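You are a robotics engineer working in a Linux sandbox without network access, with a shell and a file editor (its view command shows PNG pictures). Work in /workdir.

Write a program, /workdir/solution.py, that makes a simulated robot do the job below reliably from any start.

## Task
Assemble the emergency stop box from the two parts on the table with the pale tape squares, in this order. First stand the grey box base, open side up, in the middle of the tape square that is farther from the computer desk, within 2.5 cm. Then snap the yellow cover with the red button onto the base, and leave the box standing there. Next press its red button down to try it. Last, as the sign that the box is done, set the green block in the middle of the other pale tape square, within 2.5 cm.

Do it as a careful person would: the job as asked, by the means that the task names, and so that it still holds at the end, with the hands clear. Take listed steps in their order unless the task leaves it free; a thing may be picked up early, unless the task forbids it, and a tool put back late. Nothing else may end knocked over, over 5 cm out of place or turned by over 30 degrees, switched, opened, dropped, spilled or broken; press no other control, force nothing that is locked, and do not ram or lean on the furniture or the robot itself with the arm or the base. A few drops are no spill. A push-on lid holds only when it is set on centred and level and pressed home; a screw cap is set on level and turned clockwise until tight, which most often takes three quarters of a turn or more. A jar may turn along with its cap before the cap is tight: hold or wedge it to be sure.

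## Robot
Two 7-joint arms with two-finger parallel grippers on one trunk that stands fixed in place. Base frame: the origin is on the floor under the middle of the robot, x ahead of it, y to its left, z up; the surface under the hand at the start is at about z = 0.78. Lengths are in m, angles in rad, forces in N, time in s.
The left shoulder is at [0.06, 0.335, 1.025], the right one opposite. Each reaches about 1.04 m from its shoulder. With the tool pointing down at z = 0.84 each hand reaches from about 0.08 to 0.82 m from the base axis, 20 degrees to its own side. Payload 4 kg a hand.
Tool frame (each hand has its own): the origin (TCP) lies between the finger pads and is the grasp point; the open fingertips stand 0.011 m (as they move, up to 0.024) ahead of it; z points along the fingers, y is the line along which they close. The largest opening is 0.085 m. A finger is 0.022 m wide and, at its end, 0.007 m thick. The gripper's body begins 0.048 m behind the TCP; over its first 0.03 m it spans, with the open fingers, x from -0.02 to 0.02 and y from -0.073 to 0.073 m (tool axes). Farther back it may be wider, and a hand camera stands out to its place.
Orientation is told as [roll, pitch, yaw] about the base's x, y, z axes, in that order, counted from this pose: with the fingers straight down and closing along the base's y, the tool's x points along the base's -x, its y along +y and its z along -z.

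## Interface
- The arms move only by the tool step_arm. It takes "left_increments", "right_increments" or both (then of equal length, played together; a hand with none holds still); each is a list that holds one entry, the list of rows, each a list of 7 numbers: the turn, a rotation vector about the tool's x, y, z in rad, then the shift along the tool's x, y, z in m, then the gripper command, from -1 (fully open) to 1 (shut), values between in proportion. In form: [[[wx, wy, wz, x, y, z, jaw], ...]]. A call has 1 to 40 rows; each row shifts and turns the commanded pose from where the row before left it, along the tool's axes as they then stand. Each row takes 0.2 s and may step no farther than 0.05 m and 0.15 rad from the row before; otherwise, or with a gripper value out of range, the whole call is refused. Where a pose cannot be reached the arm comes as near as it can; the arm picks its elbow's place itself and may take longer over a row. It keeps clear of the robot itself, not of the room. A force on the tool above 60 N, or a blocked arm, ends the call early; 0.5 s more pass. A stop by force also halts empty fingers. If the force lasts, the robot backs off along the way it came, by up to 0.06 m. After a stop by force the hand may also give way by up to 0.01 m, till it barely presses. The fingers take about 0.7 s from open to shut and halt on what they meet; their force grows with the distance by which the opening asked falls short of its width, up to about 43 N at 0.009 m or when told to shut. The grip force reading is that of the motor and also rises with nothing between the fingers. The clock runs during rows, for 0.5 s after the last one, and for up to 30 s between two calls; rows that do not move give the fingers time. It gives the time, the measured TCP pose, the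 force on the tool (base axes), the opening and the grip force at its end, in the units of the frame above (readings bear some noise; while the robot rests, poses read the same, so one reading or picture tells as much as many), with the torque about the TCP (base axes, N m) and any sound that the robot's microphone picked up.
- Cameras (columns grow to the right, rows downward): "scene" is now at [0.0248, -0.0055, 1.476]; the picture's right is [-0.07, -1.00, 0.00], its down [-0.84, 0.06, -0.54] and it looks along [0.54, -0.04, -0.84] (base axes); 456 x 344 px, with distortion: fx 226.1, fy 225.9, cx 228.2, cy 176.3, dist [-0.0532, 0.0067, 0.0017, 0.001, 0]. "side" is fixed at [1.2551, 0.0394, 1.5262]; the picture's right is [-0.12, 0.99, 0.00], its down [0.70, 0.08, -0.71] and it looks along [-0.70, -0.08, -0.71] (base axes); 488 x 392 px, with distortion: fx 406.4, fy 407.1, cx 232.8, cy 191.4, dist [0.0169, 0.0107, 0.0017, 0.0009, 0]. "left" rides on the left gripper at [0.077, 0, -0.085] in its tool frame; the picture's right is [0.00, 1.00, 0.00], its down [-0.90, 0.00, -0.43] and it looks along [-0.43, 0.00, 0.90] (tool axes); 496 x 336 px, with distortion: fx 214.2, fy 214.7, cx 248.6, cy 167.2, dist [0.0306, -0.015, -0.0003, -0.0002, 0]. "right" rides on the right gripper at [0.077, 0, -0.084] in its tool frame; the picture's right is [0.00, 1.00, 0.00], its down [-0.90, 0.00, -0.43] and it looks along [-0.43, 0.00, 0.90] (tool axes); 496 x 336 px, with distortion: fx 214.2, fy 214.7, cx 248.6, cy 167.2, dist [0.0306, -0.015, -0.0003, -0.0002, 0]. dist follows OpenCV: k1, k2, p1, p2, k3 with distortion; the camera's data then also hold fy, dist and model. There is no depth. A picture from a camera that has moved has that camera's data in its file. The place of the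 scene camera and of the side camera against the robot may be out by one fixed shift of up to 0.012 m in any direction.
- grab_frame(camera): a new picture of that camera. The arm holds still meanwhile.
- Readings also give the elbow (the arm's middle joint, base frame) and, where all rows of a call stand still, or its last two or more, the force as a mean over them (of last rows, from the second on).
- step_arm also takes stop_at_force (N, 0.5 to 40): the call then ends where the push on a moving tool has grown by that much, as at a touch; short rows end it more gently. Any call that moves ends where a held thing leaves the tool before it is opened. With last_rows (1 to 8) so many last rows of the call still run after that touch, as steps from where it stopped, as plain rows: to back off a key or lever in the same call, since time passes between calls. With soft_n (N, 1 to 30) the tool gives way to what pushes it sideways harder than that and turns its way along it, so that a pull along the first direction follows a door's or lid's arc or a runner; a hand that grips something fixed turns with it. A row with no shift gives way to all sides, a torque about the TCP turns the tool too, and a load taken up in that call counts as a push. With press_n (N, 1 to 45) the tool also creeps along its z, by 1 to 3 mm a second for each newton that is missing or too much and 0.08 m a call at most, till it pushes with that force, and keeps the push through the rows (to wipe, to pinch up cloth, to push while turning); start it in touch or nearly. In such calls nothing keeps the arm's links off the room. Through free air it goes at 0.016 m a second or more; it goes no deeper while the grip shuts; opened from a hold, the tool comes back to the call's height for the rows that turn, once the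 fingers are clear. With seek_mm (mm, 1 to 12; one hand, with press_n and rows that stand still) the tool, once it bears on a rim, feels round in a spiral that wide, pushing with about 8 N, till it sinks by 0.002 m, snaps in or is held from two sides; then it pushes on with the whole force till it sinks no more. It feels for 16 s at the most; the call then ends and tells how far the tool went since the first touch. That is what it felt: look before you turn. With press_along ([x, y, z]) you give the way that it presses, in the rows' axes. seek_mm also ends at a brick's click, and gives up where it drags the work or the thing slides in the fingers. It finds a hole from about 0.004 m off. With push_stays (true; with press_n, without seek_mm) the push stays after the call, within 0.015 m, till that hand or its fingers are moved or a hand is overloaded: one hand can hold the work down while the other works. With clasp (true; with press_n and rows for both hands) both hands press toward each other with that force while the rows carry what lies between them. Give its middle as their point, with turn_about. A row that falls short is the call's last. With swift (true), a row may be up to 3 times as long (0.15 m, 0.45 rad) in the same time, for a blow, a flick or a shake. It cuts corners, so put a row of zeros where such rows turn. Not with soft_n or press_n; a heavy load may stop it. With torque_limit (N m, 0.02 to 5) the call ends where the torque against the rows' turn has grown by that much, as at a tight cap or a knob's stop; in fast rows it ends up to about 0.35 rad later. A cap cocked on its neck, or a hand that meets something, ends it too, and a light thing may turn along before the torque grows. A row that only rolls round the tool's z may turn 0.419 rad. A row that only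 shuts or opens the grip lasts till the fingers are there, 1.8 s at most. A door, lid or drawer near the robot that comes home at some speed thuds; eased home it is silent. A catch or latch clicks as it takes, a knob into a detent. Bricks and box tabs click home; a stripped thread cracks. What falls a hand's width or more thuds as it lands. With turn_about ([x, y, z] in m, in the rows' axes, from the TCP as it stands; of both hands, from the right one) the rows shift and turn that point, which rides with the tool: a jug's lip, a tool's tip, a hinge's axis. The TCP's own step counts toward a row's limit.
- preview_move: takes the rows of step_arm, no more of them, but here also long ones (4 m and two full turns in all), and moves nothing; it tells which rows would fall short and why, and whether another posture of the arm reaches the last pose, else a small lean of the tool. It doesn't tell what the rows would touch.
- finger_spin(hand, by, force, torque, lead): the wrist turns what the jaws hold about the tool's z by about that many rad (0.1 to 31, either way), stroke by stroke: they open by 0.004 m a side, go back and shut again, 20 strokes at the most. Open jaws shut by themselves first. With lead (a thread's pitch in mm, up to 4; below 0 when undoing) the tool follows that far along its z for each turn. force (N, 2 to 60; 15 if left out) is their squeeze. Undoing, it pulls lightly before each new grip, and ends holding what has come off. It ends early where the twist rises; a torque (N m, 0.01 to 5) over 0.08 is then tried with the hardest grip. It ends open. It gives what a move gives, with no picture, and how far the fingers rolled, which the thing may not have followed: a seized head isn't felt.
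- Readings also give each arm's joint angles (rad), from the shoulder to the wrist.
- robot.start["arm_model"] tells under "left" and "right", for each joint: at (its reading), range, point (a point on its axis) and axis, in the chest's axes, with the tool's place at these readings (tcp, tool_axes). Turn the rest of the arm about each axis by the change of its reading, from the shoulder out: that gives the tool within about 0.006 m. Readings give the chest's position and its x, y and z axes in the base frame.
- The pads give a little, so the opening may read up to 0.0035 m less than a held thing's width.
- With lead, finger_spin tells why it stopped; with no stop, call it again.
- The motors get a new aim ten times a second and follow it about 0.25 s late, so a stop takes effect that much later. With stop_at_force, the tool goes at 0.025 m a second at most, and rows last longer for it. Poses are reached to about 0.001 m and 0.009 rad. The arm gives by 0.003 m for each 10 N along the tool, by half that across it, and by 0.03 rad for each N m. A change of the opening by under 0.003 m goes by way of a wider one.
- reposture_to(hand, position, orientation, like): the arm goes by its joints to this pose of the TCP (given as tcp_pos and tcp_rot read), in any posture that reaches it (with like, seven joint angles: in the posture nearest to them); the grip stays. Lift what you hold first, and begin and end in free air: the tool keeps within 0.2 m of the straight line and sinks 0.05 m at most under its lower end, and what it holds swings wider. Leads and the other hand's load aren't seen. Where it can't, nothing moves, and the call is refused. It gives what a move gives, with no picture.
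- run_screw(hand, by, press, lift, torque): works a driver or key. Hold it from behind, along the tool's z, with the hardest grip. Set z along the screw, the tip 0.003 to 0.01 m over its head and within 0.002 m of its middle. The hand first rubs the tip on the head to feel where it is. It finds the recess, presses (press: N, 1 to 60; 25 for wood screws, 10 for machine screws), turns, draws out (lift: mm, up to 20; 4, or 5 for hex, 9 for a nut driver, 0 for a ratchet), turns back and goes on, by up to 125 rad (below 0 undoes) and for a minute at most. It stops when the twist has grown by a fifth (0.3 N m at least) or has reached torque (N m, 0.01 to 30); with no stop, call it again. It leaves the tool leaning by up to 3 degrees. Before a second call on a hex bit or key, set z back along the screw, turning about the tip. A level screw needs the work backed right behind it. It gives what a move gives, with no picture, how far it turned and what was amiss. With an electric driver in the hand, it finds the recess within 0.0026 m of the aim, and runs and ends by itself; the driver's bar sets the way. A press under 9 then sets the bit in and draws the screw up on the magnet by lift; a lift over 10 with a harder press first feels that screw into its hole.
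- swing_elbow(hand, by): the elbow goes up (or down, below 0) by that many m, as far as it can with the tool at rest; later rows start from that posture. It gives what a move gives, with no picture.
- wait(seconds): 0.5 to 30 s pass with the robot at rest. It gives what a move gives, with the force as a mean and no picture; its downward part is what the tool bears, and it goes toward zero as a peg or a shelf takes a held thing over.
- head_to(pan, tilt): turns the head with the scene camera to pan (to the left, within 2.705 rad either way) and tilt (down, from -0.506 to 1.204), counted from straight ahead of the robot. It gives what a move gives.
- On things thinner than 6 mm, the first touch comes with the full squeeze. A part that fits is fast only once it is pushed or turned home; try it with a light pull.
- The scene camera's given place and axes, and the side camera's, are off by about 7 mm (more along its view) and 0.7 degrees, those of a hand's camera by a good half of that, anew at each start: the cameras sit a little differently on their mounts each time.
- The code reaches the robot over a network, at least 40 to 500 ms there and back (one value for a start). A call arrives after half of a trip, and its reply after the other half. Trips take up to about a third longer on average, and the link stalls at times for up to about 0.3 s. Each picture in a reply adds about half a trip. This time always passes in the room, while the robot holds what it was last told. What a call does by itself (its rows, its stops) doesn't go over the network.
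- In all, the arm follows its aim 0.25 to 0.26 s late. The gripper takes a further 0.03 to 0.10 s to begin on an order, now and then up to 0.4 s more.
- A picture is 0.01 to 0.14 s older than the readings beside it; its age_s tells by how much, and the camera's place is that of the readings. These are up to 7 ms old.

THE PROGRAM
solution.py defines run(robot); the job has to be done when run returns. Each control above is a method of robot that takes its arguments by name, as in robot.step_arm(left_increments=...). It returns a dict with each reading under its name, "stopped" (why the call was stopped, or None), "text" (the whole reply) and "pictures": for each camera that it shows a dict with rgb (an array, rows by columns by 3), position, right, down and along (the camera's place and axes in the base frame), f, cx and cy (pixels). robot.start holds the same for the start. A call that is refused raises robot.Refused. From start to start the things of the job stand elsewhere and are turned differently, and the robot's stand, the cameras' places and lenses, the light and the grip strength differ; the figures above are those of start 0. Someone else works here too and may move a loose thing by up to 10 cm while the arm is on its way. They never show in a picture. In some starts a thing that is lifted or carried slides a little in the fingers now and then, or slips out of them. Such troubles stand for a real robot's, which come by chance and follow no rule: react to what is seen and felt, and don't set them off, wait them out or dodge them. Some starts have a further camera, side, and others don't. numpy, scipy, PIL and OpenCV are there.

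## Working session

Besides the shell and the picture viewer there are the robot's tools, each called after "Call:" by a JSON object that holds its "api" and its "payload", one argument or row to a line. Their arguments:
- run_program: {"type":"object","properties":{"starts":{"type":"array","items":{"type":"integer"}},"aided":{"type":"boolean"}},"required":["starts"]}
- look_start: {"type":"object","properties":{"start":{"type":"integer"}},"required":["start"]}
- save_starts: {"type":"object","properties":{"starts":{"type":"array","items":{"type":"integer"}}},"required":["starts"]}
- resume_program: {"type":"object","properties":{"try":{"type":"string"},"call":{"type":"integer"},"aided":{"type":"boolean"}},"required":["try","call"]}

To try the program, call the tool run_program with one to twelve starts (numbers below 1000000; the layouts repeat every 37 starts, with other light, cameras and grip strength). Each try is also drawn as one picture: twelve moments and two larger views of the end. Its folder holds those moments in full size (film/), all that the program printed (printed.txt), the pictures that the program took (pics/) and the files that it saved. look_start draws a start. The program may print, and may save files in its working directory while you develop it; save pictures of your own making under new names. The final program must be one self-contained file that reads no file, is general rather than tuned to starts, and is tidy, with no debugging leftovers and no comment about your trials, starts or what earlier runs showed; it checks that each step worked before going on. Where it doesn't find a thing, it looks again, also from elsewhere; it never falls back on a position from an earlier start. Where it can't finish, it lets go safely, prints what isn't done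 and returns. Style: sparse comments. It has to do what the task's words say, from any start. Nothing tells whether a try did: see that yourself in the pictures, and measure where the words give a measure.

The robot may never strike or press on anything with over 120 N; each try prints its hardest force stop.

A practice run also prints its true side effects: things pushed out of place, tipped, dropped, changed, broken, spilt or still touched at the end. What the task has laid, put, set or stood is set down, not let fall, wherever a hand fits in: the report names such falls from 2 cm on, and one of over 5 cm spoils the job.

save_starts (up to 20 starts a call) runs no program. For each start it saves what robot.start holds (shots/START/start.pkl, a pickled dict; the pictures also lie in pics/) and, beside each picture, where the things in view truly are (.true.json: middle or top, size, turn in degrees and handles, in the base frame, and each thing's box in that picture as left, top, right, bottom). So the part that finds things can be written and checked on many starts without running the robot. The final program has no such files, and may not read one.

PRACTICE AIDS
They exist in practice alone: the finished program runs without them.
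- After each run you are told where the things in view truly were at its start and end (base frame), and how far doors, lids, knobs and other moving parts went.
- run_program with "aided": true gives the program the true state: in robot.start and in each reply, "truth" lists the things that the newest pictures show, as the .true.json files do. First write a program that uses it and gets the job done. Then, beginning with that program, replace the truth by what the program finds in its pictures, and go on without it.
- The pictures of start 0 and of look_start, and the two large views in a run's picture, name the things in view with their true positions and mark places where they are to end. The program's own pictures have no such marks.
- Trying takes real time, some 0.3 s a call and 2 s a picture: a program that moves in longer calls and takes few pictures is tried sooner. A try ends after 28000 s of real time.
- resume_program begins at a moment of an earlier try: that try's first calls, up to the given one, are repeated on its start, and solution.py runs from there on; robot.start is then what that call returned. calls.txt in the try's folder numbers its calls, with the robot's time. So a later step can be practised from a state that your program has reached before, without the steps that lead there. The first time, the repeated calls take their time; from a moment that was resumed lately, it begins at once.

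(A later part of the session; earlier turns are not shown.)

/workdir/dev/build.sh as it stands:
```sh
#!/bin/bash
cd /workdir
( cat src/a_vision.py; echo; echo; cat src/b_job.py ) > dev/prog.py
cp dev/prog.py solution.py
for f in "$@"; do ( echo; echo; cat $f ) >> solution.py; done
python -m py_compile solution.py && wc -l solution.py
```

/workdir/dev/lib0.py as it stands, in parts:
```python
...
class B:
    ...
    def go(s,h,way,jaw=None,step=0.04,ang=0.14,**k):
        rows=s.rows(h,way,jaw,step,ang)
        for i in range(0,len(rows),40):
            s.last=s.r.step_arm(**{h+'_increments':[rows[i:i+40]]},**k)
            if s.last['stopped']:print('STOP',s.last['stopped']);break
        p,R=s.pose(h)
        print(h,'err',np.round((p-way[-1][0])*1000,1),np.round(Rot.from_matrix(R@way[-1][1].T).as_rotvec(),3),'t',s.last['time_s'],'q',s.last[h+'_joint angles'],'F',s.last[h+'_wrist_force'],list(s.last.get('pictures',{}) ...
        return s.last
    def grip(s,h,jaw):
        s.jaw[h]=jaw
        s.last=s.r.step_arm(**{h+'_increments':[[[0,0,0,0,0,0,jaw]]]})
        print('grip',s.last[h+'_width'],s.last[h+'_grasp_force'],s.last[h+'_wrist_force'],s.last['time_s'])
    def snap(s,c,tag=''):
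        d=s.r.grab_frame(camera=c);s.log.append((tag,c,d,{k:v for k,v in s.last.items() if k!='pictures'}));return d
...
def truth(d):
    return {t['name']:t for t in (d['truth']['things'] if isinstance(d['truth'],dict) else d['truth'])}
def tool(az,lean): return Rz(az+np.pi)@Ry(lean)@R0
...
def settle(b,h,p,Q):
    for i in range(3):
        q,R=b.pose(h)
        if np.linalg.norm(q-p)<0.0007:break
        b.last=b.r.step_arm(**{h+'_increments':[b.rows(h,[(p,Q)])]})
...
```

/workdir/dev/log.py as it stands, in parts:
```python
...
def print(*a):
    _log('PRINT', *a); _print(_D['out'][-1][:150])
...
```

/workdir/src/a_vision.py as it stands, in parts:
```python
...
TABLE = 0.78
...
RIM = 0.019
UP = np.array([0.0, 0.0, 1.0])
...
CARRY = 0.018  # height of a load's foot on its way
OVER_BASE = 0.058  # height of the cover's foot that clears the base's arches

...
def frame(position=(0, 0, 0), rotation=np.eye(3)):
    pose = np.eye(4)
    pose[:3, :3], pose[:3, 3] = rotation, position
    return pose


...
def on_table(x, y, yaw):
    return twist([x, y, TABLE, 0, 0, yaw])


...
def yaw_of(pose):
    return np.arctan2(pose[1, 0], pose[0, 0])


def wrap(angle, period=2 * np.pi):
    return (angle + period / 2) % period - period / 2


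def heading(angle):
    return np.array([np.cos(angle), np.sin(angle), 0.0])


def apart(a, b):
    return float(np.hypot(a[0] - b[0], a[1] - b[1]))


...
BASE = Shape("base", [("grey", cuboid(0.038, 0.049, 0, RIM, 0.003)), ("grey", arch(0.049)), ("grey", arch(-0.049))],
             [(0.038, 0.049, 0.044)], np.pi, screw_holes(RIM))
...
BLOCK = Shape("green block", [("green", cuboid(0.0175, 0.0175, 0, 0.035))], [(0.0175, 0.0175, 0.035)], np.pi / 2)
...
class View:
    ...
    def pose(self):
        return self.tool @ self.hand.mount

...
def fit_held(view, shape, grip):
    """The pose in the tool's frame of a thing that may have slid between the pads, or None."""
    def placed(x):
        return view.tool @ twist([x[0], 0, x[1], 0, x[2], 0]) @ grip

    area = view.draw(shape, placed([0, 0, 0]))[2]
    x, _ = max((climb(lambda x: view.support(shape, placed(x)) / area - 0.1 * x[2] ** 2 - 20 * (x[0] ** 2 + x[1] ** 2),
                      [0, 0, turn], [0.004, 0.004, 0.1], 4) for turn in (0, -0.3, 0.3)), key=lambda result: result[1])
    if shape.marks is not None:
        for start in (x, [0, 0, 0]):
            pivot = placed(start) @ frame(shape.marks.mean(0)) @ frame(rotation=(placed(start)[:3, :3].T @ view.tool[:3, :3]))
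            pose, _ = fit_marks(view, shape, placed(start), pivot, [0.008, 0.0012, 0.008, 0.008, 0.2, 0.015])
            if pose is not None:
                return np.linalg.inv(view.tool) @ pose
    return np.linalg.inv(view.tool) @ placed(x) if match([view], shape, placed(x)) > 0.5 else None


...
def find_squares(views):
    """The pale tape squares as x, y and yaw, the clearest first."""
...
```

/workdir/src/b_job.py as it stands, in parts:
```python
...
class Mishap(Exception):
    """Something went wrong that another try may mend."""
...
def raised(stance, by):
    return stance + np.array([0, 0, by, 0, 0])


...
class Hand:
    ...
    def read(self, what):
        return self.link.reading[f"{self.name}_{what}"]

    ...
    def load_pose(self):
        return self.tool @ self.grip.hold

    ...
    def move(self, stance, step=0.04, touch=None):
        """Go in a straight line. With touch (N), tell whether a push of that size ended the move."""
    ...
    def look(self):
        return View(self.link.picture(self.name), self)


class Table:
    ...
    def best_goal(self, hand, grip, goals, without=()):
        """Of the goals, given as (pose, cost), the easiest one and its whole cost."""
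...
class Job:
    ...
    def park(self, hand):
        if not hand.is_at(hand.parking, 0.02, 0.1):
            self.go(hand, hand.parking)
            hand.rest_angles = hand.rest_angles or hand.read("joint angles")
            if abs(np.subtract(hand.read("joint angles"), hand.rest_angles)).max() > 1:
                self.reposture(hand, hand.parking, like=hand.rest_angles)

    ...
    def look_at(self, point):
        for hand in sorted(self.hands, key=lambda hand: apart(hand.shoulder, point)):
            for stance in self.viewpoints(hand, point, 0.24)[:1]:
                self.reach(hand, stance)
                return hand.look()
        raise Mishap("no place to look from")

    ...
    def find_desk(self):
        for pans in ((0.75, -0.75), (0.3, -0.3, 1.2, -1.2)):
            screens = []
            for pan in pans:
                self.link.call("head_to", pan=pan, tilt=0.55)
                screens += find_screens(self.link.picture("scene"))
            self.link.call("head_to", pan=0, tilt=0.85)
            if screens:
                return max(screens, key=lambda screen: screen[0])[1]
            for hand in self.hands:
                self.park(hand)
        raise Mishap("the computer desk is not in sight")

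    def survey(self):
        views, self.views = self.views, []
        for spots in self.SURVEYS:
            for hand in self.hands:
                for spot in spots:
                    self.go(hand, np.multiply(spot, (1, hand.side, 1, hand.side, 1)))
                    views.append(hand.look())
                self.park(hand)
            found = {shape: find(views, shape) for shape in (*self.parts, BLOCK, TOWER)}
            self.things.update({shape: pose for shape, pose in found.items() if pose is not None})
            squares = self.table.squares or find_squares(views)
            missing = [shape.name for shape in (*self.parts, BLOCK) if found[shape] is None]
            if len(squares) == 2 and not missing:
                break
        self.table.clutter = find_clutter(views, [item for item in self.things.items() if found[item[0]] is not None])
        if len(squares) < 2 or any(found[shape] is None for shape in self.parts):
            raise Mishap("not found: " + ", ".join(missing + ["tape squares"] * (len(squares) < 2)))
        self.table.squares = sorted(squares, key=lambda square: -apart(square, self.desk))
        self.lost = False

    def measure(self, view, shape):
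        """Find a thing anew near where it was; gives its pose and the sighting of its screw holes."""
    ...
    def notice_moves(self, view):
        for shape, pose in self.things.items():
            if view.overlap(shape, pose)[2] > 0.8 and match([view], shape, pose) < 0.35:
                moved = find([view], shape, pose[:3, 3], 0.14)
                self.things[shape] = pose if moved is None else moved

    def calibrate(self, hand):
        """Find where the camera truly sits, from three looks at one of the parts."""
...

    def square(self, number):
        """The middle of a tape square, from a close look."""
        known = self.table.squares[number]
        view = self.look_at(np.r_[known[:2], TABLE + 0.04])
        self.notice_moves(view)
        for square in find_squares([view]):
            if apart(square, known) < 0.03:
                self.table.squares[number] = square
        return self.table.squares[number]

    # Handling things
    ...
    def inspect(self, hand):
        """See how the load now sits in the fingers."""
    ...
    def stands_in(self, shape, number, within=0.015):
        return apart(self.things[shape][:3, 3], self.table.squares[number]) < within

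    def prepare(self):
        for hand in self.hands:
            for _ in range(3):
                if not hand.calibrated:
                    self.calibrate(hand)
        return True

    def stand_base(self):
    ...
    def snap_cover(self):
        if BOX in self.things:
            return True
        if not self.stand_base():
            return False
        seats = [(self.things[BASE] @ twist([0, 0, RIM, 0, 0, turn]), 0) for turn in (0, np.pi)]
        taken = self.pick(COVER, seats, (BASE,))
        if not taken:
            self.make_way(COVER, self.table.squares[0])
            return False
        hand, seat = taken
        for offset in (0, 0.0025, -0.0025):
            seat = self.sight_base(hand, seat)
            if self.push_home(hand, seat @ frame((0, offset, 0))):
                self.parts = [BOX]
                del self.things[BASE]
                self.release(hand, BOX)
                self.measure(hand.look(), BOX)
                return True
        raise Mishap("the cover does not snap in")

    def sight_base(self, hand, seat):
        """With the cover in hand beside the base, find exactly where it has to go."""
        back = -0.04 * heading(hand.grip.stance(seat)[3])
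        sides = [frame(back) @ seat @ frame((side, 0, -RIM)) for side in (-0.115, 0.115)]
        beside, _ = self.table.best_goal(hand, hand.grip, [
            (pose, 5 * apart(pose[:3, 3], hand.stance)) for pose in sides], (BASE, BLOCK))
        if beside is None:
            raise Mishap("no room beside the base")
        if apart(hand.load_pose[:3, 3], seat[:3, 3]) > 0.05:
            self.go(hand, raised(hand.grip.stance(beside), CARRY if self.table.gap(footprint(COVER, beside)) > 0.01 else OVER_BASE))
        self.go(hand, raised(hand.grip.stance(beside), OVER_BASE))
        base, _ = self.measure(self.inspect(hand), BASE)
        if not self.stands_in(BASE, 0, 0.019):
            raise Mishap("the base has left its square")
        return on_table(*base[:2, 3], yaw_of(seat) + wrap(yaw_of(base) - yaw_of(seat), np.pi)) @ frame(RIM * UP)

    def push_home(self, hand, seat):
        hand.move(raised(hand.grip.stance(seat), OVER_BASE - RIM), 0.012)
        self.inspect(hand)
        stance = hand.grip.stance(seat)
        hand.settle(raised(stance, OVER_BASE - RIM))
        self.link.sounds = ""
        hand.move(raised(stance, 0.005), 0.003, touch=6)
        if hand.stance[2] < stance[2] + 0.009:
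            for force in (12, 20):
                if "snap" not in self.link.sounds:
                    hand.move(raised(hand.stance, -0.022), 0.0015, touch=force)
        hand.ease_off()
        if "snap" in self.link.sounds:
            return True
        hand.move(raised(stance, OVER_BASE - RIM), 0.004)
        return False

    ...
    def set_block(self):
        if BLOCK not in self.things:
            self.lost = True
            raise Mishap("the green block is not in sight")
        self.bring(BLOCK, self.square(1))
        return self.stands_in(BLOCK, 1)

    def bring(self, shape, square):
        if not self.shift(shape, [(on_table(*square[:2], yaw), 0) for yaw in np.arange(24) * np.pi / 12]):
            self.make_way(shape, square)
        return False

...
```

```bash
cd /workdir; ls runs/011_start0 runs/011_start0/film; grep -v -E "route|set_jaw|find " runs/011_start0/log.txt | cut -c1-210 | sed -n 14,60p; python - <<'E'
import pickle,glob
for f in sorted(glob.glob('runs/01[01]*/views.pkl')):
    V=pickle.load(open(f,'rb'));T=V[-1]['truth']
    print(f,[(n[-8:],T[n].get('centre'),T[n].get('yaw'),T[n].get('now')) for n in('switch box base','switch box cover','red stop button','contact actuator') if n in T])
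E
```

```text
runs/011_start0:
calls.txt
film
film.png
log.txt
pics
printed.txt
solution.py
views.pkl

runs/011_start0/film:
00_0s.png
01_15s.png
02_29s.png
03_54s.png
04_76s.png
05_98s.png
06_111s.png
07_136s.png
08_164s.png
09_195s.png
10_217s.png
11_252s.png
  63.9 park left [-0.065, 0.312, 0.337, 1.386, -0.103, 1.461, 0.396]
  68.5 fit_standing cover (array([ 3.1,  1.8, -0.1]), 'tilt', 0, [0.57, -0.27, 0.803]) 4
  68.5 park left [-0.066, 0.312, 0.337, 1.386, -0.103, 1.461, 0.398]
  72.3 fit_standing cover (array([ 1.4,  3.7, -0. ]), 'tilt', 0, [0.57, -0.27, 0.803]) 4
  72.3 park left [-0.066, 0.312, 0.337, 1.386, -0.103, 1.461, 0.398]
  76.3 fit_standing cover (array([-0.9,  3.6, -0.1]), 'tilt', 0, [0.57, -0.27, 0.803]) 4
  76.3 fit_mount [ 2.839 -0.859 -1.493] 0.11
  76.3 fit_standing cover (array([-0.2, -0.2, -0.1]), 'tilt', 0, [0.57, -0.27, 0.803]) 4
  76.3 plan base left [ 0.513 -0.032  0.803 -1.004  0.7  ] [ 0.719 -0.205  0.803 -0.393  0.7  ] 0.5999999999999999
  80.4 park right [-0.77, 0.389, -0.709, 1.363, 0.253, 1.473, 0.075]
  85.4 fit_standing base (array([0.4, 0.1, 0.5]), 'tilt', 0, [0.518, -0.04, 0.802]) 4
  92.5    move left 3 False [ 0.514 -0.03   0.8   -1.004  0.701] err [ 0.001  0.002 -0.003 -0.     0.001] F [0.9, -0.5, 1.2] q [-0.017, 0.946, -0.785, 2.018, -0.63, -0.332, 1.353] None
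  94.7 preclose base #11 0.95
 [ 0.719 -0.205  0.821 -0.393  0.7  ]]
 105.0 fit_held base #12 slid [0.  0.  1.6] [ 0.001 -0.001 -0.004] (array([ 0.7, -0.5,  0.7]), 'tilt', 0, [0.728, -0.21, 0.82]) 0.88
 110.7    move left 2.5 True [ 0.719 -0.205  0.804 -0.403  0.705] err [ 0.001 -0.     0.012 -0.    -0.002] F [-0.7, -0.3, -0.2] q [1.093, 1.285, 0.942, 0.956, -1.04, 0.565, 0.133] None
 111.9 lower 0.0002
 116.1 fit_standing base (array([0.6, 0.5, 0.2]), 'tilt', 0, [0.728, -0.209, 0.802]) 4
 116.1 plan cover left [ 0.57  -0.251  0.815 -1.573  0.6  ] [ 0.711 -0.201  0.834 -0.398  0.6  ] 0.7999999999999998
 116.1 park right [-0.766, 0.391, -0.707, 1.36, 0.253, 1.478, 0.075]
 120.9 fit_standing cover (array([ 0.3, -0.1,  0.3]), 'tilt', 0, [0.57, -0.27, 0.803]) 4
 127.6    move left 3 False [ 0.569 -0.25   0.812 -1.566  0.604] err [-0.001  0.001 -0.003  0.     0.004] F [0.1, -0.4, -0.4] q [0.824, 1.11, 0.387, 0.986, -1.073, 0.934, 1.468] None
 129.6 preclose cover #15 0.83
 [ 0.63  -0.292  0.833 -0.398  0.6  ]]
 [ 0.63  -0.292  0.873 -0.398  0.6  ]]
 140.6 fit_held cover #16 slid [ 0.5 -0.   1.1] [-0.001  0.002  0.003] (array([ 0.8,  0.4, -0.3]), 'tilt', 0, [0.647, -0.3, 0.86]) 0.85
 140.6 fit_standing base (array([-0.1, -0.1, -0.1]), 'tilt', 0, [0.728, -0.209, 0.802]) 4
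 146.0 fit_held cover #17 slid [-0.5  0.  -0.5] [ 0.    -0.013  0.   ] (array([-0.1,  0.2,  0.2]), 'tilt', 1, [0.727, -0.21, 0.861]) 0.84
 150.6    move left 6 False [ 0.71  -0.201  0.84  -0.404  0.611] err [-0.     0.001  0.    -0.005  0.   ] F [-0.5, -0.5, -1.1] q [1.068, 1.244, 0.995, 0.857, -0.967, 0.78, 0.051] None
 153.6    move left 12 True [ 0.711 -0.201  0.836 -0.405  0.613] err [ 0.001 -0.     0.018 -0.001  0.002] F [-0.3, 0.2, 0.8] q [1.063, 1.246, 0.979, 0.86, -0.965, 0.766, 0.054] snap
 154.8 push_home True
 158.9 fit_standing box (array([ 0.4,  0.6, -0.4]), 'tilt', 0, [0.728, -0.209, 0.802]) 4
 168.7 reposture left [-0.278, 0.307, 0.035, 1.379, -0.009, 1.454, 0.312]
 168.7 park left [-0.278, 0.307, 0.035, 1.379, -0.009, 1.454, 0.312]
 172.3 fit_standing box (array([-0.1,  0.3, -0.7]), 'tilt', 0, [0.728, -0.209, 0.802]) 4
 183.7    move right 12 True [ 0.724 -0.208  0.905  0.     0.305] err [-0.002  0.001  0.017 -0.003  0.005] F [-0.4, -0.7, 1.9] q [-0.047, 0.843, -0.532, 1.187, 0.583, 0.948, -0.557] click
 185.3 park left [-0.278, 0.307, 0.035, 1.379, -0.01, 1.454, 0.314]
 189.4 fit_standing box (array([-0.2,  0.4, -0.6]), 'tilt', 0, [0.728, -0.209, 0.802]) 4
 192.5 park right [-0.754, 0.391, -0.691, 1.354, 0.244, 1.478, 0.086]
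 196.4 find_squares [0.569 0.098 0.   ]
 196.4 plan green block left [0.895 0.186 0.809 0.445 0.85 ] [0.565 0.098 0.809 0.    0.85 ] 0.7
 196.4 park right [-0.75, 0.396, -0.691, 1.349, 0.251, 1.485, 0.08]
 203.7 plan green block left [0.895 0.185 0.809 0.56  1.   ] [ 0.564  0.099  0.809 -0.2    1.   ] 2.2
 203.7 park right [-0.75, 0.396, -0.691, 1.349, 0.251, 1.485, 0.08]
 214.7    move left 3 False [0.894 0.186 0.809 0.537 1.002] err [-0.     0.     0.    -0.003  0.002] F [-1.0, 0.3, -0.6] q [0.595, 1.312, 0.494, 0.859, 0.724, 0.611, -1.651] None
 215.8 preclose green block #24 0.87
 [ 0.564  0.099  0.827 -0.2    1.   ]]
runs/010_start8/views.pkl [('box base', [0.779, -0.162, 0.802], 120.0, None), ('ox cover', [0.779, -0.162, 0.822], -60.0, None), ('p button', [0.779, -0.162, 0.859], None, 0.0045), ('actuator', [0.779, -0.162, 0.805], None, 0.0034)]
runs/011_start0/views.pkl [('box base', [0.728, -0.209, 0.802], -113.0, None), ('ox cover', [0.728, -0.209, 0.822], 66.0, None), ('p button', [0.728, -0.209, 0.859], None, 0.0044), ('actuator', [0.728, -0.209, 0.808], None, -0.0)]
runs/011_start13/views.pkl [('box base', [0.782, -0.106, 0.802], 119.0, None), ('ox cover', [0.782, -0.106, 0.822], -60.0, None), ('p button', [0.782, -0.106, 0.86], None, 0.0045), ('actuator', [0.782, -0.106, 0.805], None, 0.0034)]
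runs/011_start3/views.pkl [('box base', [0.835, -0.108, 0.802], 75.0, None), ('ox cover', [0.835, -0.108, 0.822], -105.0, None), ('p button', [0.835, -0.108, 0.859], None, 0.0044), ('actuator', [0.835, -0.108, 0.805], None, 0.0034)]
runs/011_start31/views.pkl [('box base', [0.881, -0.162, 0.802], 76.0, None), ('ox cover', [0.881, -0.162, 0.822], -105.0, None), ('p button', [0.881, -0.162, 0.859], None, 0.0045), ('actuator', [0.881, -0.162, 0.805], None, 0.0034)]
runs/011_start35/views.pkl [('box base', [0.871, -0.105, 0.802], -105.0, None), ('ox cover', [0.871, -0.105, 0.822], -106.0, None), ('p button', [0.871, -0.105, 0.859], None, 0.0044), ('actuator', [0.871, -0.105, 0.805], None, 0.0034)]
runs/011_start6/views.pkl [('box base', [0.831, -0.104, 0.802], -105.0, None), ('ox cover', [0.831, -0.104, 0.822], -105.0, None), ('p button', [0.831, -0.104, 0.859], None, 0.0044), ('actuator', [0.831, -0.104, 0.805], None, 0.0034)]
```

```bash
cd /workdir; python - <<'E'
import pickle,glob,sys
sys.path.insert(0,'dev')
from lib0 import truth
L=pickle.load(open('runs/005_start0/log.pkl','rb'))
for l in L[-12:]:
    T=truth(l[2]);print(l[0],[(n[-8:],T[n].get('centre'),T[n].get('yaw'),T[n].get('now')) for n in('switch box base','switch box cover','red stop button','contact actuator') if n in T])
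for f in ('runs/011_start0/views.pkl','runs/011_start13/views.pkl'):
  for v in pickle.load(open(f,'rb'))[17:23]:
    T=v['truth'];print(v['t'],[(n[-8:],T[n].get('centre'),T[n].get('now'),T[n].get('box')) for n in('switch box cover','red stop button','contact actuator') if n in T])
E
```

```text
pull [('box base', [0.738, -0.212, 0.818], 101.0, None), ('ox cover', [0.738, -0.212, 0.838], -78.0, None), ('p button', [0.738, -0.212, 0.88], None, 0.0), ('actuator', [0.738, -0.212, 0.824], None, -0.0)]
done [('box base', [0.738, -0.21, 0.802], 101.0, None), ('ox cover', [0.738, -0.21, 0.822], -78.0, None), ('p button', [0.738, -0.21, 0.864], None, 0.0), ('actuator', [0.738, -0.21, 0.808], None, -0.0)]
touch [('box base', [0.738, -0.21, 0.802], 101.0, None), ('ox cover', [0.738, -0.21, 0.822], -78.0, None), ('p button', [0.738, -0.21, 0.864], None, 0.0), ('actuator', [0.738, -0.21, 0.808], None, -0.0)]
push [('box base', [0.738, -0.21, 0.802], 101.0, None), ('ox cover', [0.738, -0.21, 0.822], -78.0, None), ('p button', [0.738, -0.21, 0.864], None, 0.0001), ('actuator', [0.738, -0.21, 0.808], None, -0.0)]
push [('box base', [0.738, -0.21, 0.802], 101.0, None), ('ox cover', [0.738, -0.21, 0.822], -78.0, None), ('p button', [0.738, -0.21, 0.864], None, 0.0002), ('actuator', [0.738, -0.21, 0.808], None, -0.0)]
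push [('box base', [0.739, -0.21, 0.802], 101.0, None), ('ox cover', [0.739, -0.21, 0.822], -78.0, None), ('p button', [0.739, -0.21, 0.864], None, 0.0002), ('actuator', [0.739, -0.21, 0.808], None, -0.0)]
push [('box base', [0.739, -0.21, 0.802], 101.0, None), ('ox cover', [0.739, -0.21, 0.822], -78.0, None), ('p button', [0.739, -0.21, 0.859], None, 0.0045), ('actuator', [0.739, -0.21, 0.805], None, 0.0035)]
push [('box base', [0.739, -0.21, 0.802], 101.0, None), ('ox cover', [0.739, -0.21, 0.822], -78.0, None), ('p button', [0.739, -0.21, 0.859], None, 0.0045), ('actuator', [0.739, -0.21, 0.805], None, 0.0035)]
push [('box base', [0.739, -0.21, 0.802], 101.0, None), ('ox cover', [0.739, -0.21, 0.822], -78.0, None), ('p button', [0.739, -0.21, 0.859], None, 0.0045), ('actuator', [0.739, -0.21, 0.805], None, 0.0035)]
push [('box base', [0.739, -0.21, 0.802], 101.0, None), ('ox cover', [0.739, -0.21, 0.822], -78.0, None), ('p button', [0.739, -0.21, 0.859], None, 0.0045), ('actuator', [0.739, -0.21, 0.805], None, 0.0035)]
end [('box base', [0.739, -0.21, 0.802], 102.0, None), ('ox cover', [0.739, -0.21, 0.822], -78.0, None), ('p button', [0.739, -0.21, 0.859], None, 0.0044), ('actuator', [0.739, -0.21, 0.805], None, 0.0034)]
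end [('box base', [0.739, -0.21, 0.802], 102.0, None), ('ox cover', [0.739, -0.21, 0.822], -78.0, None), ('p button', [0.739, -0.21, 0.859], None, 0.0044), ('actuator', [0.739, -0.21, 0.805], None, 0.0034)]
146.0 [('ox cover', [0.727, -0.21, 0.861], None, None), ('p button', [0.726, -0.21, 0.903], 0.0, None), ('actuator', [0.728, -0.209, 0.808], -0.0, None)]
158.9 [('ox cover', [0.728, -0.209, 0.822], None, None), ('p button', [0.728, -0.209, 0.864], 0.0, None), ('actuator', [0.728, -0.209, 0.808], -0.0, None)]
172.3 [('ox cover', [0.728, -0.209, 0.822], None, None), ('p button', [0.728, -0.209, 0.864], 0.0, None), ('actuator', [0.728, -0.209, 0.808], -0.0, None)]
189.4 [('ox cover', [0.728, -0.209, 0.822], None, None), ('p button', [0.728, -0.209, 0.859], 0.0044, None), ('actuator', [0.728, -0.209, 0.808], -0.0, None)]
196.4 [('ox cover', [0.728, -0.209, 0.822], None, None), ('p button', [0.728, -0.209, 0.859], 0.0044, None), ('actuator', [0.728, -0.209, 0.808], -0.0, None)]
203.7 [('ox cover', [0.728, -0.209, 0.822], None, None), ('p button', [0.728, -0.209, 0.859], 0.0044, None), ('actuator', [0.728, -0.209, 0.808], -0.0, None)]
142.7 [('ox cover', [0.781, -0.109, 0.861], None, None), ('p button', [0.781, -0.109, 0.903], 0.0, None), ('actuator', [0.781, -0.107, 0.808], -0.0, None)]
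155.6 [('ox cover', [0.781, -0.107, 0.822], None, None), ('p button', [0.781, -0.107, 0.864], 0.0, None), ('actuator', [0.781, -0.107, 0.808], -0.0, None)]
159.2 [('ox cover', [0.781, -0.107, 0.822], None, None), ('p button', [0.781, -0.107, 0.864], 0.0, None), ('actuator', [0.781, -0.107, 0.808], -0.0, None)]
176.6 [('ox cover', [0.782, -0.106, 0.822], None, None), ('p button', [0.782, -0.106, 0.86], 0.0045, None), ('actuator', [0.782, -0.106, 0.805], 0.0034, None)]
184.9 [('ox cover', [0.782, -0.106, 0.822], None, None), ('p button', [0.782, -0.106, 0.86], 0.0045, None), ('actuator', [0.782, -0.106, 0.805], 0.0034, None)]
191.3 [('ox cover', [0.782, -0.106, 0.822], None, None), ('p button', [0.782, -0.106, 0.86], 0.0045, None), ('actuator', [0.782, -0.106, 0.805], 0.0034, None)]
```

```bash
cd /workdir; grep -n -E " 18[5-9]\.| 19[0-2]\." runs/011_start0/calls.txt; cat dev/lib0.py > solution.py; cat >> solution.py <<'E'
def run(robot):
    b=B(robot)
    def sh(tag):
        T=truth(b.snap('right'))
        print(tag,[(n[-8:],T[n].get('centre'),T[n].get('yaw'),T[n].get('tilt'),T[n].get('now')) for n in('switch box base','switch box cover','red stop button','contact actuator') if n in T])
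    sh('a')
    az=np.radians(-23);Q=tool(az,0.5);p=np.array([0.728,-0.209,0.834])-0.019*np.array([np.cos(az),np.sin(az),0])
    b.go('right',[(p+[0,0,0.1],Q)],jaw=-1);settle(b,'right',p+[0,0,0.1],Q);sh('b')
    b.go('right',[(p,Q)],step=0.005,stop_at_force=4);b.grip('right',1);sh('c')
    b.go('right',[(p+[0,0,0.03],Q)],step=0.005);sh('lifted')
    b.go('right',[(p-[0,0,0.02],Q)],step=0.002,stop_at_force=15);print(b.last.get('heard'));sh('down')
E
```

```text
102:102 185.3 s step_arm
103:103 187.0 s step_arm
104:104 188.2 s step_arm
105:105 189.4 s wait
106:106 189.5 s grab_frame
107:107 192.5 s step_arm
```

Call:
{"api": "resume_program", "payload": {
  "try": "011_start0",
  "call": 105,
  "aided": true
}}

```text
start 0: the program ran to its end; ended at 202 s after 11 calls; force stops 0; side effects: box cover is still touched; picture: runs/012_start0/film.png
truly, at the start (base frame, m): switch box base middle [0.518, -0.04, 0.802], turned -148.0 degrees; near tape square top [0.731, -0.213, 0.78], turned 0.0 degrees; red stop button middle [0.57, -0.27, 0.845], slid to 0.0 (shut 0.0, open 0.004); green wooden block middle [0.899, 0.188, 0.797], turned -136.0 degrees; far tape square top [0.568, 0.095, 0.78], turned 0.0 degrees; contact actuator middle [0.518, -0.04, 0.808], slid to -0.0 (shut 0.0, open 0.004); switch box cover middle [0.57, -0.27, 0.803], turned 0.0 degrees
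truly, at the end (base frame, m): switch box base middle [0.729, -0.208, 0.802], turned -112.0 degrees; near tape square top [0.731, -0.213, 0.78], turned 0.0 degrees; red stop button middle [0.729, -0.208, 0.86], slid to 0.0044 (shut 0.0, open 0.004); green wooden block middle [0.899, 0.188, 0.797], turned -136.0 degrees; far tape square top [0.568, 0.095, 0.78], turned 0.0 degrees; switch box cover middle [0.729, -0.208, 0.822], turned 67.0 degrees; contact actuator middle [0.729, -0.208, 0.805], slid to 0.0034 (shut 0.0, open 0.004); target sheet middle [0.824, -0.085, 0.78]; yellow wooden block middle [0.76, -0.515, 0.797], turned 22.0 degrees; white wooden block middle [0.591, -0.604, 0.802], turned 5.0 degrees; teach pendant middle [0.947, -0.547, 0.806], turned 10.0 degrees; orange wooden block middle [0.527, -0.606, 0.802], turned -7.0 degrees
truly, parts that move: red stop button slides from 0 (shut) to 4 (open) mm: 0 at the start, 0 to 4.5 on the way, 4.4 at the end; contact actuator slides from 0 (shut) to 4 (open) mm: -0 at the start, -0 to 3.5 on the way, 3.4 at the end; pendant enabling bar slides from 0 (shut) to 2 (open) mm: -0 at the start, -0 to -0 on the way, -0 at the end; pendant store key slides from 0 (shut) to 2 (open) mm: -0 at the start, -0 to -0 on the way, -0 at the end; pendant speed key slides from 0 (shut) to 2 (open) mm: -0 at the start, -0 to -0 on the way, -0 at the end; pendant run key slides from 0 (shut) to 2 (open) mm: -0 at the start, -0 to -0 on the way, -0 at the end; pendant home key slides from 0 (shut) to 2 (open) mm: -0 at the start, -0 to -0 on the way, -0 at the end; pendant clear key slides from 0 (shut) to 2 (open) mm: -0 at the start, -0 to -0 on the way, -0 at the end
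a [('box base', [0.728, -0.208, 0.802], -113.0, 0, None), ('ox cover', [0.728, -0.208, 0.822], 67.0, 0, None), ('p button', [0.728, -0.208, 0.859], None, None, 0.0044), ('actuator', [0.728, -0.208, 0.805], None, None, 0.0034)]
right err [ 0.2 -0.3  0.8] [ 0.004 -0.001  0.002] t 187.1 q [0.194, 0.707, -0.269, 1.353, 0.712, 0.843, -1.185] F [-0.1, 0.2, -0.1] []
b [('box base', [0.728, -0.208, 0.802], -113.0, 0, None), ('ox cover', [0.728, -0.208, 0.822], 67.0, 0, None), ('p button', [0.728, -0.208, 0.859], None, None, 0.0044), ('actuator', [0.728, -0.208, 0.805], None, None, 0.0034)]
right err [ 0.6 -1.1 -2. ] [-0.006  0.001 -0.007] t 192.7 q [0.267, 0.838, -0.141, 1.449, 0.805, 0.635, -1.358] F [-0.1, 0.0, -0.1] []
grip 0.0761 42.1 [-0.8, 0.5, -0.4] 194.4
c [('box base', [0.728, -0.21, 0.802], -113.0, 0, None), ('ox cover', [0.728, -0.21, 0.822], 67.0, 0, None), ('p button', [0.728, -0.21, 0.859], None, None, 0.0044), ('actuator', [0.728, -0.21, 0.805], None, None, 0.0034)]
right err [-0.   0.3 -0.1] [ 0.001  0.002 -0.   ] t 196.7 q [0.244, 0.791, -0.178, 1.429, 0.764, 0.691, -1.292] F [0.1, 0.1, -0.9] []
lifted [('box base', [0.727, -0.208, 0.834], -112.0, 0, None), ('ox cover', [0.727, -0.208, 0.854], 67.0, 0, None), ('p button', [0.727, -0.209, 0.891], None, None, 0.0044), ('actuator', [0.727, -0.208, 0.836], None, None, 0.0034)]
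STOP stopped in row 23 (right hand): the force on the tool changed by as much as was asked; the commanded pose now lies on the row's line, as far along as the tool got
right err [ 1.1  0.5 18.4] [-0.004  0.    -0.   ] t 202.0 q [0.258, 0.838, -0.155, 1.449, 0.815, 0.635, -1.36] F [0.0, -0.4, 0.3] []
None
down [('box base', [0.729, -0.208, 0.802], -112.0, 0, None), ('ox cover', [0.729, -0.208, 0.822], 67.0, 0, None), ('p button', [0.729, -0.208, 0.86], None, None, 0.0044), ('actuator', [0.729, -0.208, 0.805], None, None, 0.0034)]
```

```bash
cd /workdir; python - <<'E'
import pickle,glob
for f in ('runs/011_start0/views.pkl','runs/011_start13/views.pkl'):
  V=pickle.load(open(f,'rb'))
  for a,b in zip(V[15:],V[16:]):
    print(b['t'],b['hand'],[(n[-8:],'fresh' if a['truth'][n] is not b['truth'][n] else 'stale',b['truth'][n].get('now')) for n in('switch box base','switch box cover','red stop button','contact actuator')])
E
```

```text
140.6 left [('box base', 'fresh', None), ('ox cover', 'fresh', None), ('p button', 'fresh', 0.0), ('actuator', 'fresh', -0.0)]
146.0 left [('box base', 'fresh', None), ('ox cover', 'fresh', None), ('p button', 'fresh', 0.0), ('actuator', 'fresh', -0.0)]
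158.9 left [('box base', 'fresh', None), ('ox cover', 'fresh', None), ('p button', 'fresh', 0.0), ('actuator', 'fresh', -0.0)]
172.3 right [('box base', 'fresh', None), ('ox cover', 'fresh', None), ('p button', 'fresh', 0.0), ('actuator', 'stale', -0.0)]
189.4 right [('box base', 'fresh', None), ('ox cover', 'fresh', None), ('p button', 'fresh', 0.0044), ('actuator', 'stale', -0.0)]
196.4 left [('box base', 'fresh', None), ('ox cover', 'fresh', None), ('p button', 'fresh', 0.0044), ('actuator', 'stale', -0.0)]
203.7 left [('box base', 'fresh', None), ('ox cover', 'stale', None), ('p button', 'fresh', 0.0044), ('actuator', 'stale', -0.0)]
206.9 left [('box base', 'fresh', None), ('ox cover', 'stale', None), ('p button', 'fresh', 0.0044), ('actuator', 'stale', -0.0)]
215.8 left [('box base', 'fresh', None), ('ox cover', 'stale', None), ('p button', 'fresh', 0.0044), ('actuator', 'stale', -0.0)]
225.5 left [('box base', 'fresh', None), ('ox cover', 'fresh', None), ('p button', 'fresh', 0.0044), ('actuator', 'stale', -0.0)]
234.6 left [('box base', 'fresh', None), ('ox cover', 'fresh', None), ('p button', 'fresh', 0.0044), ('actuator', 'stale', -0.0)]
137.6 right [('box base', 'fresh', None), ('ox cover', 'fresh', None), ('p button', 'fresh', 0.0), ('actuator', 'fresh', -0.0)]
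142.7 right [('box base', 'fresh', None), ('ox cover', 'fresh', None), ('p button', 'fresh', 0.0), ('actuator', 'fresh', -0.0)]
155.6 right [('box base', 'fresh', None), ('ox cover', 'fresh', None), ('p button', 'fresh', 0.0), ('actuator', 'fresh', -0.0)]
159.2 right [('box base', 'fresh', None), ('ox cover', 'fresh', None), ('p button', 'fresh', 0.0), ('actuator', 'fresh', -0.0)]
176.6 right [('box base', 'fresh', None), ('ox cover', 'fresh', None), ('p button', 'fresh', 0.0045), ('actuator', 'fresh', 0.0034)]
184.9 left [('box base', 'fresh', None), ('ox cover', 'fresh', None), ('p button', 'fresh', 0.0045), ('actuator', 'stale', 0.0034)]
191.3 left [('box base', 'fresh', None), ('ox cover', 'fresh', None), ('p button', 'fresh', 0.0045), ('actuator', 'stale', 0.0034)]
194.2 left [('box base', 'fresh', None), ('ox cover', 'fresh', None), ('p button', 'fresh', 0.0045), ('actuator', 'stale', 0.0034)]
202.6 left [('box base', 'fresh', None), ('ox cover', 'fresh', None), ('p button', 'fresh', 0.0045), ('actuator', 'stale', 0.0034)]
213.0 left [('box base', 'fresh', None), ('ox cover', 'fresh', None), ('p button', 'fresh', 0.0045), ('actuator', 'stale', 0.0034)]
227.2 left [('box base', 'fresh', None), ('ox cover', 'fresh', None), ('p button', 'fresh', 0.0045), ('actuator', 'stale', 0.0034)]
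```

```bash
cd /workdir; for r in 3 6 13 31 35; do echo == $r; grep -E "find_squares|preclose|reposture|fit_held|fit_mount|PRINT|plan|cpu" runs/011_start$r/log.txt | cut -c1-170 | sed 's/array//g; s/np.float64//g'; done | head -120
```

```text
== 3
  36.5 find_squares [ 0.83  -0.108 -0.015] [0.67 0.2  0.  ]
  62.1 fit_mount [0.527 2.289 1.963] 0.07
  79.4 fit_mount [1.624 2.208 1.028] 0.11
  79.4 plan base left [ 0.8    0.278  0.803 -1.342  0.7  ] [ 0.82  -0.105  0.803 -0.262  0.7  ] 0.5999999999999999
  97.9 preclose base #11 0.93
 108.8 fit_held base #12 slid [0.8 0.1 1.9] [ 0.006  0.    -0.005] (([ 0.3, -0.4,  0.3]), 'tilt', 0, [0.831, -0.108, 0.82]) 0.84
 120.3 plan cover right [ 0.67  -0.189  0.815  1.569  0.5  ] [ 0.812 -0.103  0.834 -0.257  0.5  ] 0.0
 140.8 preclose cover #15 0.81
 153.6 fit_held cover #16 slid [0.5 0.7 0.2] [-0.002 -0.009  0.004] (([-0.3, -1. ,  0.1]), 'tilt', 0, [0.763, -0.209, 0.861]) 0.83
 158.7 fit_held cover #17 slid [ 0.3 -0.1  0.4] [0.001 0.015 0.001] (([ 0. , -0.3,  0. ]), 'tilt', 0, [0.831, -0.109, 0.859]) 0.82
 201.4 find_squares [0.668 0.198 0.   ]
 201.4 plan green block left [0.955 0.238 0.809 0.4   1.   ] [0.663 0.198 0.809 0.    1.   ] 1.0
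 209.2 plan green block left [0.953 0.235 0.809 0.525 1.15 ] [0.662 0.198 0.809 0.    1.15 ] 1.2999999999999998
 222.1 preclose green block #24 0.93
 233.2 fit_held green block #25 slid [-0.4  0.   4.7] [-0.     0.213 -0.   ] (([ 2.6, -0.3, -0.1]), 'tilt', 7, [0.67, 0.2, 0.81]) 0.95
 248.3 PRINT The job is done.
 248.3 cpu 30.162116605
== 6
  33.5 find_squares [ 0.83  -0.107 -0.015] [0.667 0.2   0.   ]
  59.9 fit_mount [ 3.471 -0.277  2.707] 0.11
  77.0 fit_mount [ 2.478 -0.03   7.79 ] 0.08
  77.0 plan base left [ 0.716  0.134  0.803 -0.885  0.7  ] [ 0.82  -0.105  0.803 -0.262  0.7  ] 0.5999999999999999
  94.7 preclose base #11 0.94
 105.3 fit_held base #12 slid [0.4 0.8 0.8] [-0.001  0.002 -0.003] (([ 0.1, -1.6,  0.2]), 'tilt', 1, [0.831, -0.108, 0.821]) 0.88
 114.3 plan cover right [ 0.67  -0.189  0.815  1.575  0.5  ] [ 0.812 -0.1    0.834 -0.268  0.5  ] 0.0
 132.7 preclose cover #15 0.79
 145.3 fit_held cover #16 slid [0.1 0.6 1.4] [ 0.001 -0.008  0.   ] (([-0.7, -0.7,  0.5]), 'tilt', 0, [0.763, -0.205, 0.86]) 0.83
 150.0 fit_held cover #17 slid [ 0.   0.2 -0. ] [-0.003  0.001 -0.002] (([ 0.3, -0.9, -0.2]), 'tilt', 0, [0.829, -0.104, 0.862]) 0.81
 189.9 find_squares [0.669 0.198 0.   ]
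 189.9 plan green block left [ 0.766  0.02   0.809 -0.671  0.5  ] [ 0.667  0.2    0.809 -0.785  0.5  ] 0.0
 204.0 preclose green block #23 0.93
 211.3 fit_held green block #24 slid [-6.2  0.  -3.2] [-0.   -0.25 -0.  ] (([-5. ,  5.1,  0.1]), 'tilt', 0, [0.669, 0.197, 0.814]) 0.96
 225.0 PRINT The job is done.
 225.0 cpu 30.04481233
== 13
  37.0 find_squares [0.619 0.199 0.   ] [ 0.782 -0.108 -0.03 ]
  58.8 fit_mount [ 1.493 -0.242  1.444] 0.12
  77.8 fit_mount [2.964 1.876 7.304] 0.06
  77.8 plan base right [0.545 0.051 0.803 0.749 0.35 ] [ 0.773 -0.113  0.803  0.524  0.35 ] 0.45000000000000007
  92.6 preclose base #11 0.9
 102.3 fit_held base #12 slid [ 0.5 -0.1  1.7] [ 0.001 -0.009  0.002] (([-0.4,  1. , -0.2]), 'tilt', 0, [0.782, -0.11, 0.818]) 0.89
 112.3 plan cover right [ 0.62  -0.189  0.815  1.57   0.5  ] [ 0.764 -0.117  0.834  0.522  0.5  ] 0.0
 125.4 preclose cover #15 0.79
 137.6 fit_held cover #16 slid [ 0.5 -0.   2.7] [ 0.001 -0.01  -0.002] (([0. , 0.5, 0. ]), 'tilt', 0, [0.805, -0.227, 0.859]) 0.81
 142.7 fit_held cover #17 slid [-0.   0.  -0.1] [-0.    -0.001 -0.   ] (([0.6, 0.1, 0.5]), 'tilt', 0, [0.781, -0.109, 0.861]) 0.81
 184.9 find_squares [0.619 0.198 0.   ]
 184.9 plan green block left [0.943 0.21  0.809 0.42  1.15 ] [0.613 0.198 0.809 0.    1.15 ] 1.2999999999999998
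 191.3 plan green block left [0.94  0.206 0.809 0.5   1.15 ] [ 0.613  0.199  0.809 -0.2    1.15 ] 2.5
 202.6 preclose green block #24 0.91
 213.0 fit_held green block #25 slid [-1.5 -0.   1. ] [0. 0. 0.] (([-0.3,  0.3, 11.9]), 'tilt', 0, [0.62, 0.198, 0.814]) 0.91
 247.3 reposture left [-0.237, 0.304, 0.094, 1.386, -0.03, 1.45, 0.328]
 247.3 PRINT The job is done.
 247.3 cpu 23.353384699
== 31
  35.4 find_squares [0.719 0.15  0.   ] [ 0.881 -0.161  0.   ]
  60.8 fit_mount [ 4.497  0.492 11.386] 0.1
  77.8 fit_mount [-0.049 -0.416  2.804] 0.15
  77.8 plan base left [ 0.722  0.04   0.803 -0.907  0.95 ] [ 0.862 -0.156  0.803 -0.262  0.95 ] 1.9499999999999997
  95.9 preclose base #11 0.95
 104.8 fit_held base #12 slid [-0.5  0.   1.5] [0. 0. 0.] (([ 0.6, -0.2, -0.1]), 'tilt', 0, [0.881, -0.161, 0.819]) 0.95
 114.6 plan cover right [ 0.72  -0.239  0.815  1.575  0.5  ] [ 0.862 -0.155  0.834 -0.256  0.5  ] 0.0
 133.5 reposture left [-0.236, 0.304, 0.098, 1.384, -0.031, 1.452, 0.337]
 145.4 preclose cover #15 0.82
 158.0 fit_held cover #16 slid [-0.3  0.   0.8] [ 0.001 -0.004  0.   ] (([-0.7,  0.7,  0.5]), 'tilt', 0, [0.814, -0.262, 0.859]) 0.84
 163.1 fit_held cover #17 slid [ 0.   0.2 -0.1] [-0.002 -0.    -0.002] (([-0.7,  0.3,  0.5]), 'tilt', 0, [0.879, -0.159, 0.861]) 0.82
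 204.7 find_squares [0.719 0.147 0.   ]
 204.7 plan green block left [ 0.945  0.094  0.809 -0.665  1.15 ] [ 0.714  0.15   0.809 -0.585  1.15 ] 2.5
 212.8 plan green block left [ 0.944  0.093  0.809 -0.665  1.   ] [ 0.715  0.151  0.809 -0.785  1.   ] 1.0
 224.3 preclose green block #24 0.89
 233.4 fit_held green block #25 slid [-5.  -0.   5.5] [ 0.    -0.025  0.   ] (([ 1. , -2.1, -0.1]), 'tilt', 0, [0.718, 0.147, 0.818]) 0.95
 246.7 PRINT The job is done.
 246.7 cpu 29.575959193000003
== 35
  33.7 find_squares [0.712 0.205 0.03 ] [ 0.872 -0.106 -0.03 ]
  57.5 fit_mount [ 4.203 -5.994 -4.023] 0.1
  73.9 fit_mount [ 0.804 -5.63   7.367] 0.08
  73.9 plan base left [ 0.768  0.167  0.803 -1.259  0.8  ] [ 0.852 -0.101  0.803 -0.262  0.8  ] 1.5
  91.9 preclose base #11 0.95
 102.2 fit_held base #12 slid [0.1 0.7 2.2] [-0.002  0.011 -0.004] (([ 0.2, -0.4,  0.3]), 'tilt', 0, [0.873, -0.106, 0.819]) 0.94
 112.2 plan cover right [ 0.72  -0.189  0.815  1.573  0.6  ] [ 0.853 -0.1    0.834 -0.263  0.6  ] 0.7999999999999998
 121.0 reposture left [-0.209, 0.307, 0.138, 1.381, -0.044, 1.459, 0.346]
 134.0 preclose cover #15 0.82
 145.8 fit_held cover #16 slid [-11.1   0.2  17. ] [-0.    -0.011  0.006] (([-0.3,  0.2, -0.3]), 'tilt', 0, [0.804, -0.206, 0.84]) 0.84
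 150.7 fit_held cover #17 slid [-0.1 -0.1 -0.3] [ 0.002 -0.006  0.001] (([-0.6,  0.3, -0.2]), 'tilt', 0, [0.873, -0.106, 0.862]) 0.81
 190.2 find_squares [0.719 0.197 0.015]
 190.2 plan green block left [ 0.858  0.168  0.809 -0.671  0.5  ] [ 0.717  0.199  0.809 -0.785  0.5  ] 0.0
 196.0 plan green block left [ 0.863  0.163  0.809 -0.805  0.7  ] [ 0.717  0.199  0.809 -0.785  0.7  ] 0.3999999999999999
 207.2 preclose green block #24 0.92
 214.7 fit_held green block #25 slid [ 1.9 -0.   1.1] [-0.     0.075  0.   ] (([ 1.5, -1.7,  0.9]), 'tilt', 0, [0.718, 0.197, 0.814]) 0.96
 226.3 PRINT The job is done.
 226.3 cpu 29.325796859
```

```bash
cd /workdir; python - <<'E'
s=open('/workdir/src/a_vision.py').read()
s=s.replace("- 0.1 * x[2] ** 2 -","- 1.5 * x[2] ** 2 -")
s=s.replace("OVER_BASE = 0.058  # height of the cover's foot that clears the base's arches","OVER_SEAT = 0.04  # height over its seat at which the cover clears the base's arches")
open('/workdir/src/a_vision.py','w').write(s)
s=open('/workdir/src/b_job.py').read()
a=s.index("    def sight_base(");b=s.index("        self.link.sounds = \"\"\n        hand.move(raised(stance, 0.005)")
s=s[:a]+'''    def sight_base(self, hand, seat, first_hold):
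        """With the cover in hand beside the base, find exactly where it has to go."""
        behind = frame(-0.04 * heading(hand.grip.stance(seat)[3])) @ seat
        sides = [behind @ frame((side, 0, height - RIM)) for side in (-0.115, 0.115) for height in (CARRY, 0.045)]
        beside, _ = self.table.best_goal(hand, hand.grip, [
            (pose, 5 * apart(pose[:3, 3], hand.stance) + 50 * (pose[2, 3] - TABLE)) for pose in sides])
        if beside is None:
            raise Mishap("no room beside the base")
        self.go(hand, hand.grip.stance(beside))
        view = self.inspect(hand)
        if np.linalg.norm((hand.grip.hold - first_hold)[:3, 3]) > 0.009:
            raise Mishap("the cover has slid in the fingers")
        base, _ = self.measure(view, BASE)
        if not self.stands_in(BASE, 0, 0.019):
            raise Mishap("the base has left its square")
        return on_table(*base[:2, 3], yaw_of(seat) + wrap(yaw_of(base) - yaw_of(seat), np.pi)) @ frame(RIM * UP)

    def push_home(self, hand, seat):
        hand.move(raised(hand.stance, TABLE + 0.046 - hand.load_pose[2, 3]), 0.012)
        hand.move(raised(hand.grip.stance(seat), OVER_SEAT), 0.015)
        self.inspect(hand)
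        stance = hand.grip.stance(seat)
        hand.settle(raised(stance, OVER_SEAT))
'''+s[b:]
s=s.replace("hand.move(raised(stance, OVER_BASE - RIM), 0.004)","hand.move(raised(stance, OVER_SEAT), 0.004)")
s=s.replace("""        hand, seat = taken
        for offset in (0, 0.0025, -0.0025):
            seat = self.sight_base(hand, seat)""","""        hand, seat = taken
        first_hold = hand.grip.hold
        for offset in (0, 0.0025, -0.0025):
            seat = self.sight_base(hand, seat, first_hold)""")
s=s.replace("""        views, self.views = self.views, []
        for spots""","""        views = [] if self.table.squares else self.views
        for spots""")
s=s.replace("""                    self.calibrate(hand)
        return True""","""                    self.calibrate(hand)
        self.refine_squares(self.views)
        return True""")
s=s.replace("""        known = self.table.squares[number]
        view = self.look_at(np.r_[known[:2], TABLE + 0.04])
        self.notice_moves(view)
        for square in find_squares([view]):
            if apart(square, known) < 0.03:
                self.table.squares[number] = square
        return self.table.squares[number]
""","""        for square in find_squares(views):
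            self.table.squares = [square if apart(square, known) < 0.045 else known for known in self.table.squares]
""")
s=s.replace('''    def square(self, number):
        """The middle of a tape square, from a close look."""
''','''    def refine_squares(self, views):
''')
s=s.replace("""        self.bring(BLOCK, self.square(1))
""","""        view = self.look_at(np.r_[self.table.squares[1][:2], TABLE + 0.06])
        self.notice_moves(view)
        self.refine_squares([view])
        self.bring(BLOCK, self.table.squares[1])
""")
s=s.replace("""        for hand in self.hands:
            self.park(hand)
        return True


def run""","""        for hand in self.hands:
            self.go(hand, hand.parking)
        return True


def run""")
open('/workdir/src/b_job.py','w').write(s)
E
grep -n OVER_BASE src/*.py; dev/build.sh dev/log.py
cat > dev/rs.py <<'E'
import sys,glob,re,pickle,json,numpy as np
L=json.load(open('/workdir/dev/layouts.json'))
for d in sorted(glob.glob(f'/workdir/runs/{sys.argv[1]}_start*'),key=lambda d:int(d.split('start')[1])):
    s=int(d.split('start')[1]);o=L[str(s%37)]
    try: lines=open(d+'/log.txt').read().split('\n')
    except: print(s,'no log');continue
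    V=pickle.load(open(d+'/views.pkl','rb'));T=V[-1]['truth'];out=[f'{s}({s%37})']
    if T:
        g=lambda n:np.array(T[n]['centre'])
        out+=['base %.0f'%(1000*np.linalg.norm(g('switch box base')[:2]-o['box_sq'][:2])),'block %.0f'%(1000*np.linalg.norm(g('green wooden block')[:2]-o['block_sq'][:2]))]
    out.append('pics %d'%len(V));print(*out)
    for l in lines:
        m=re.search(r'slid \[([^\]]*)\]',l)
        if ('PRINT' in l and 'is done' not in l) or 'move!' in l or 'None' in l and ('find ' in l or 'fit_' in l.split('(')[0] or 'plan' in l) and "'tilt', None" not in l or 'push_home False' in l or m and np.linalg.norm(list(map(float,m.group(1).split())))>7 or 'Error' in l:
            print('    ',l[:190].replace('array',''))
E
```

```text
1238 solution.py
```

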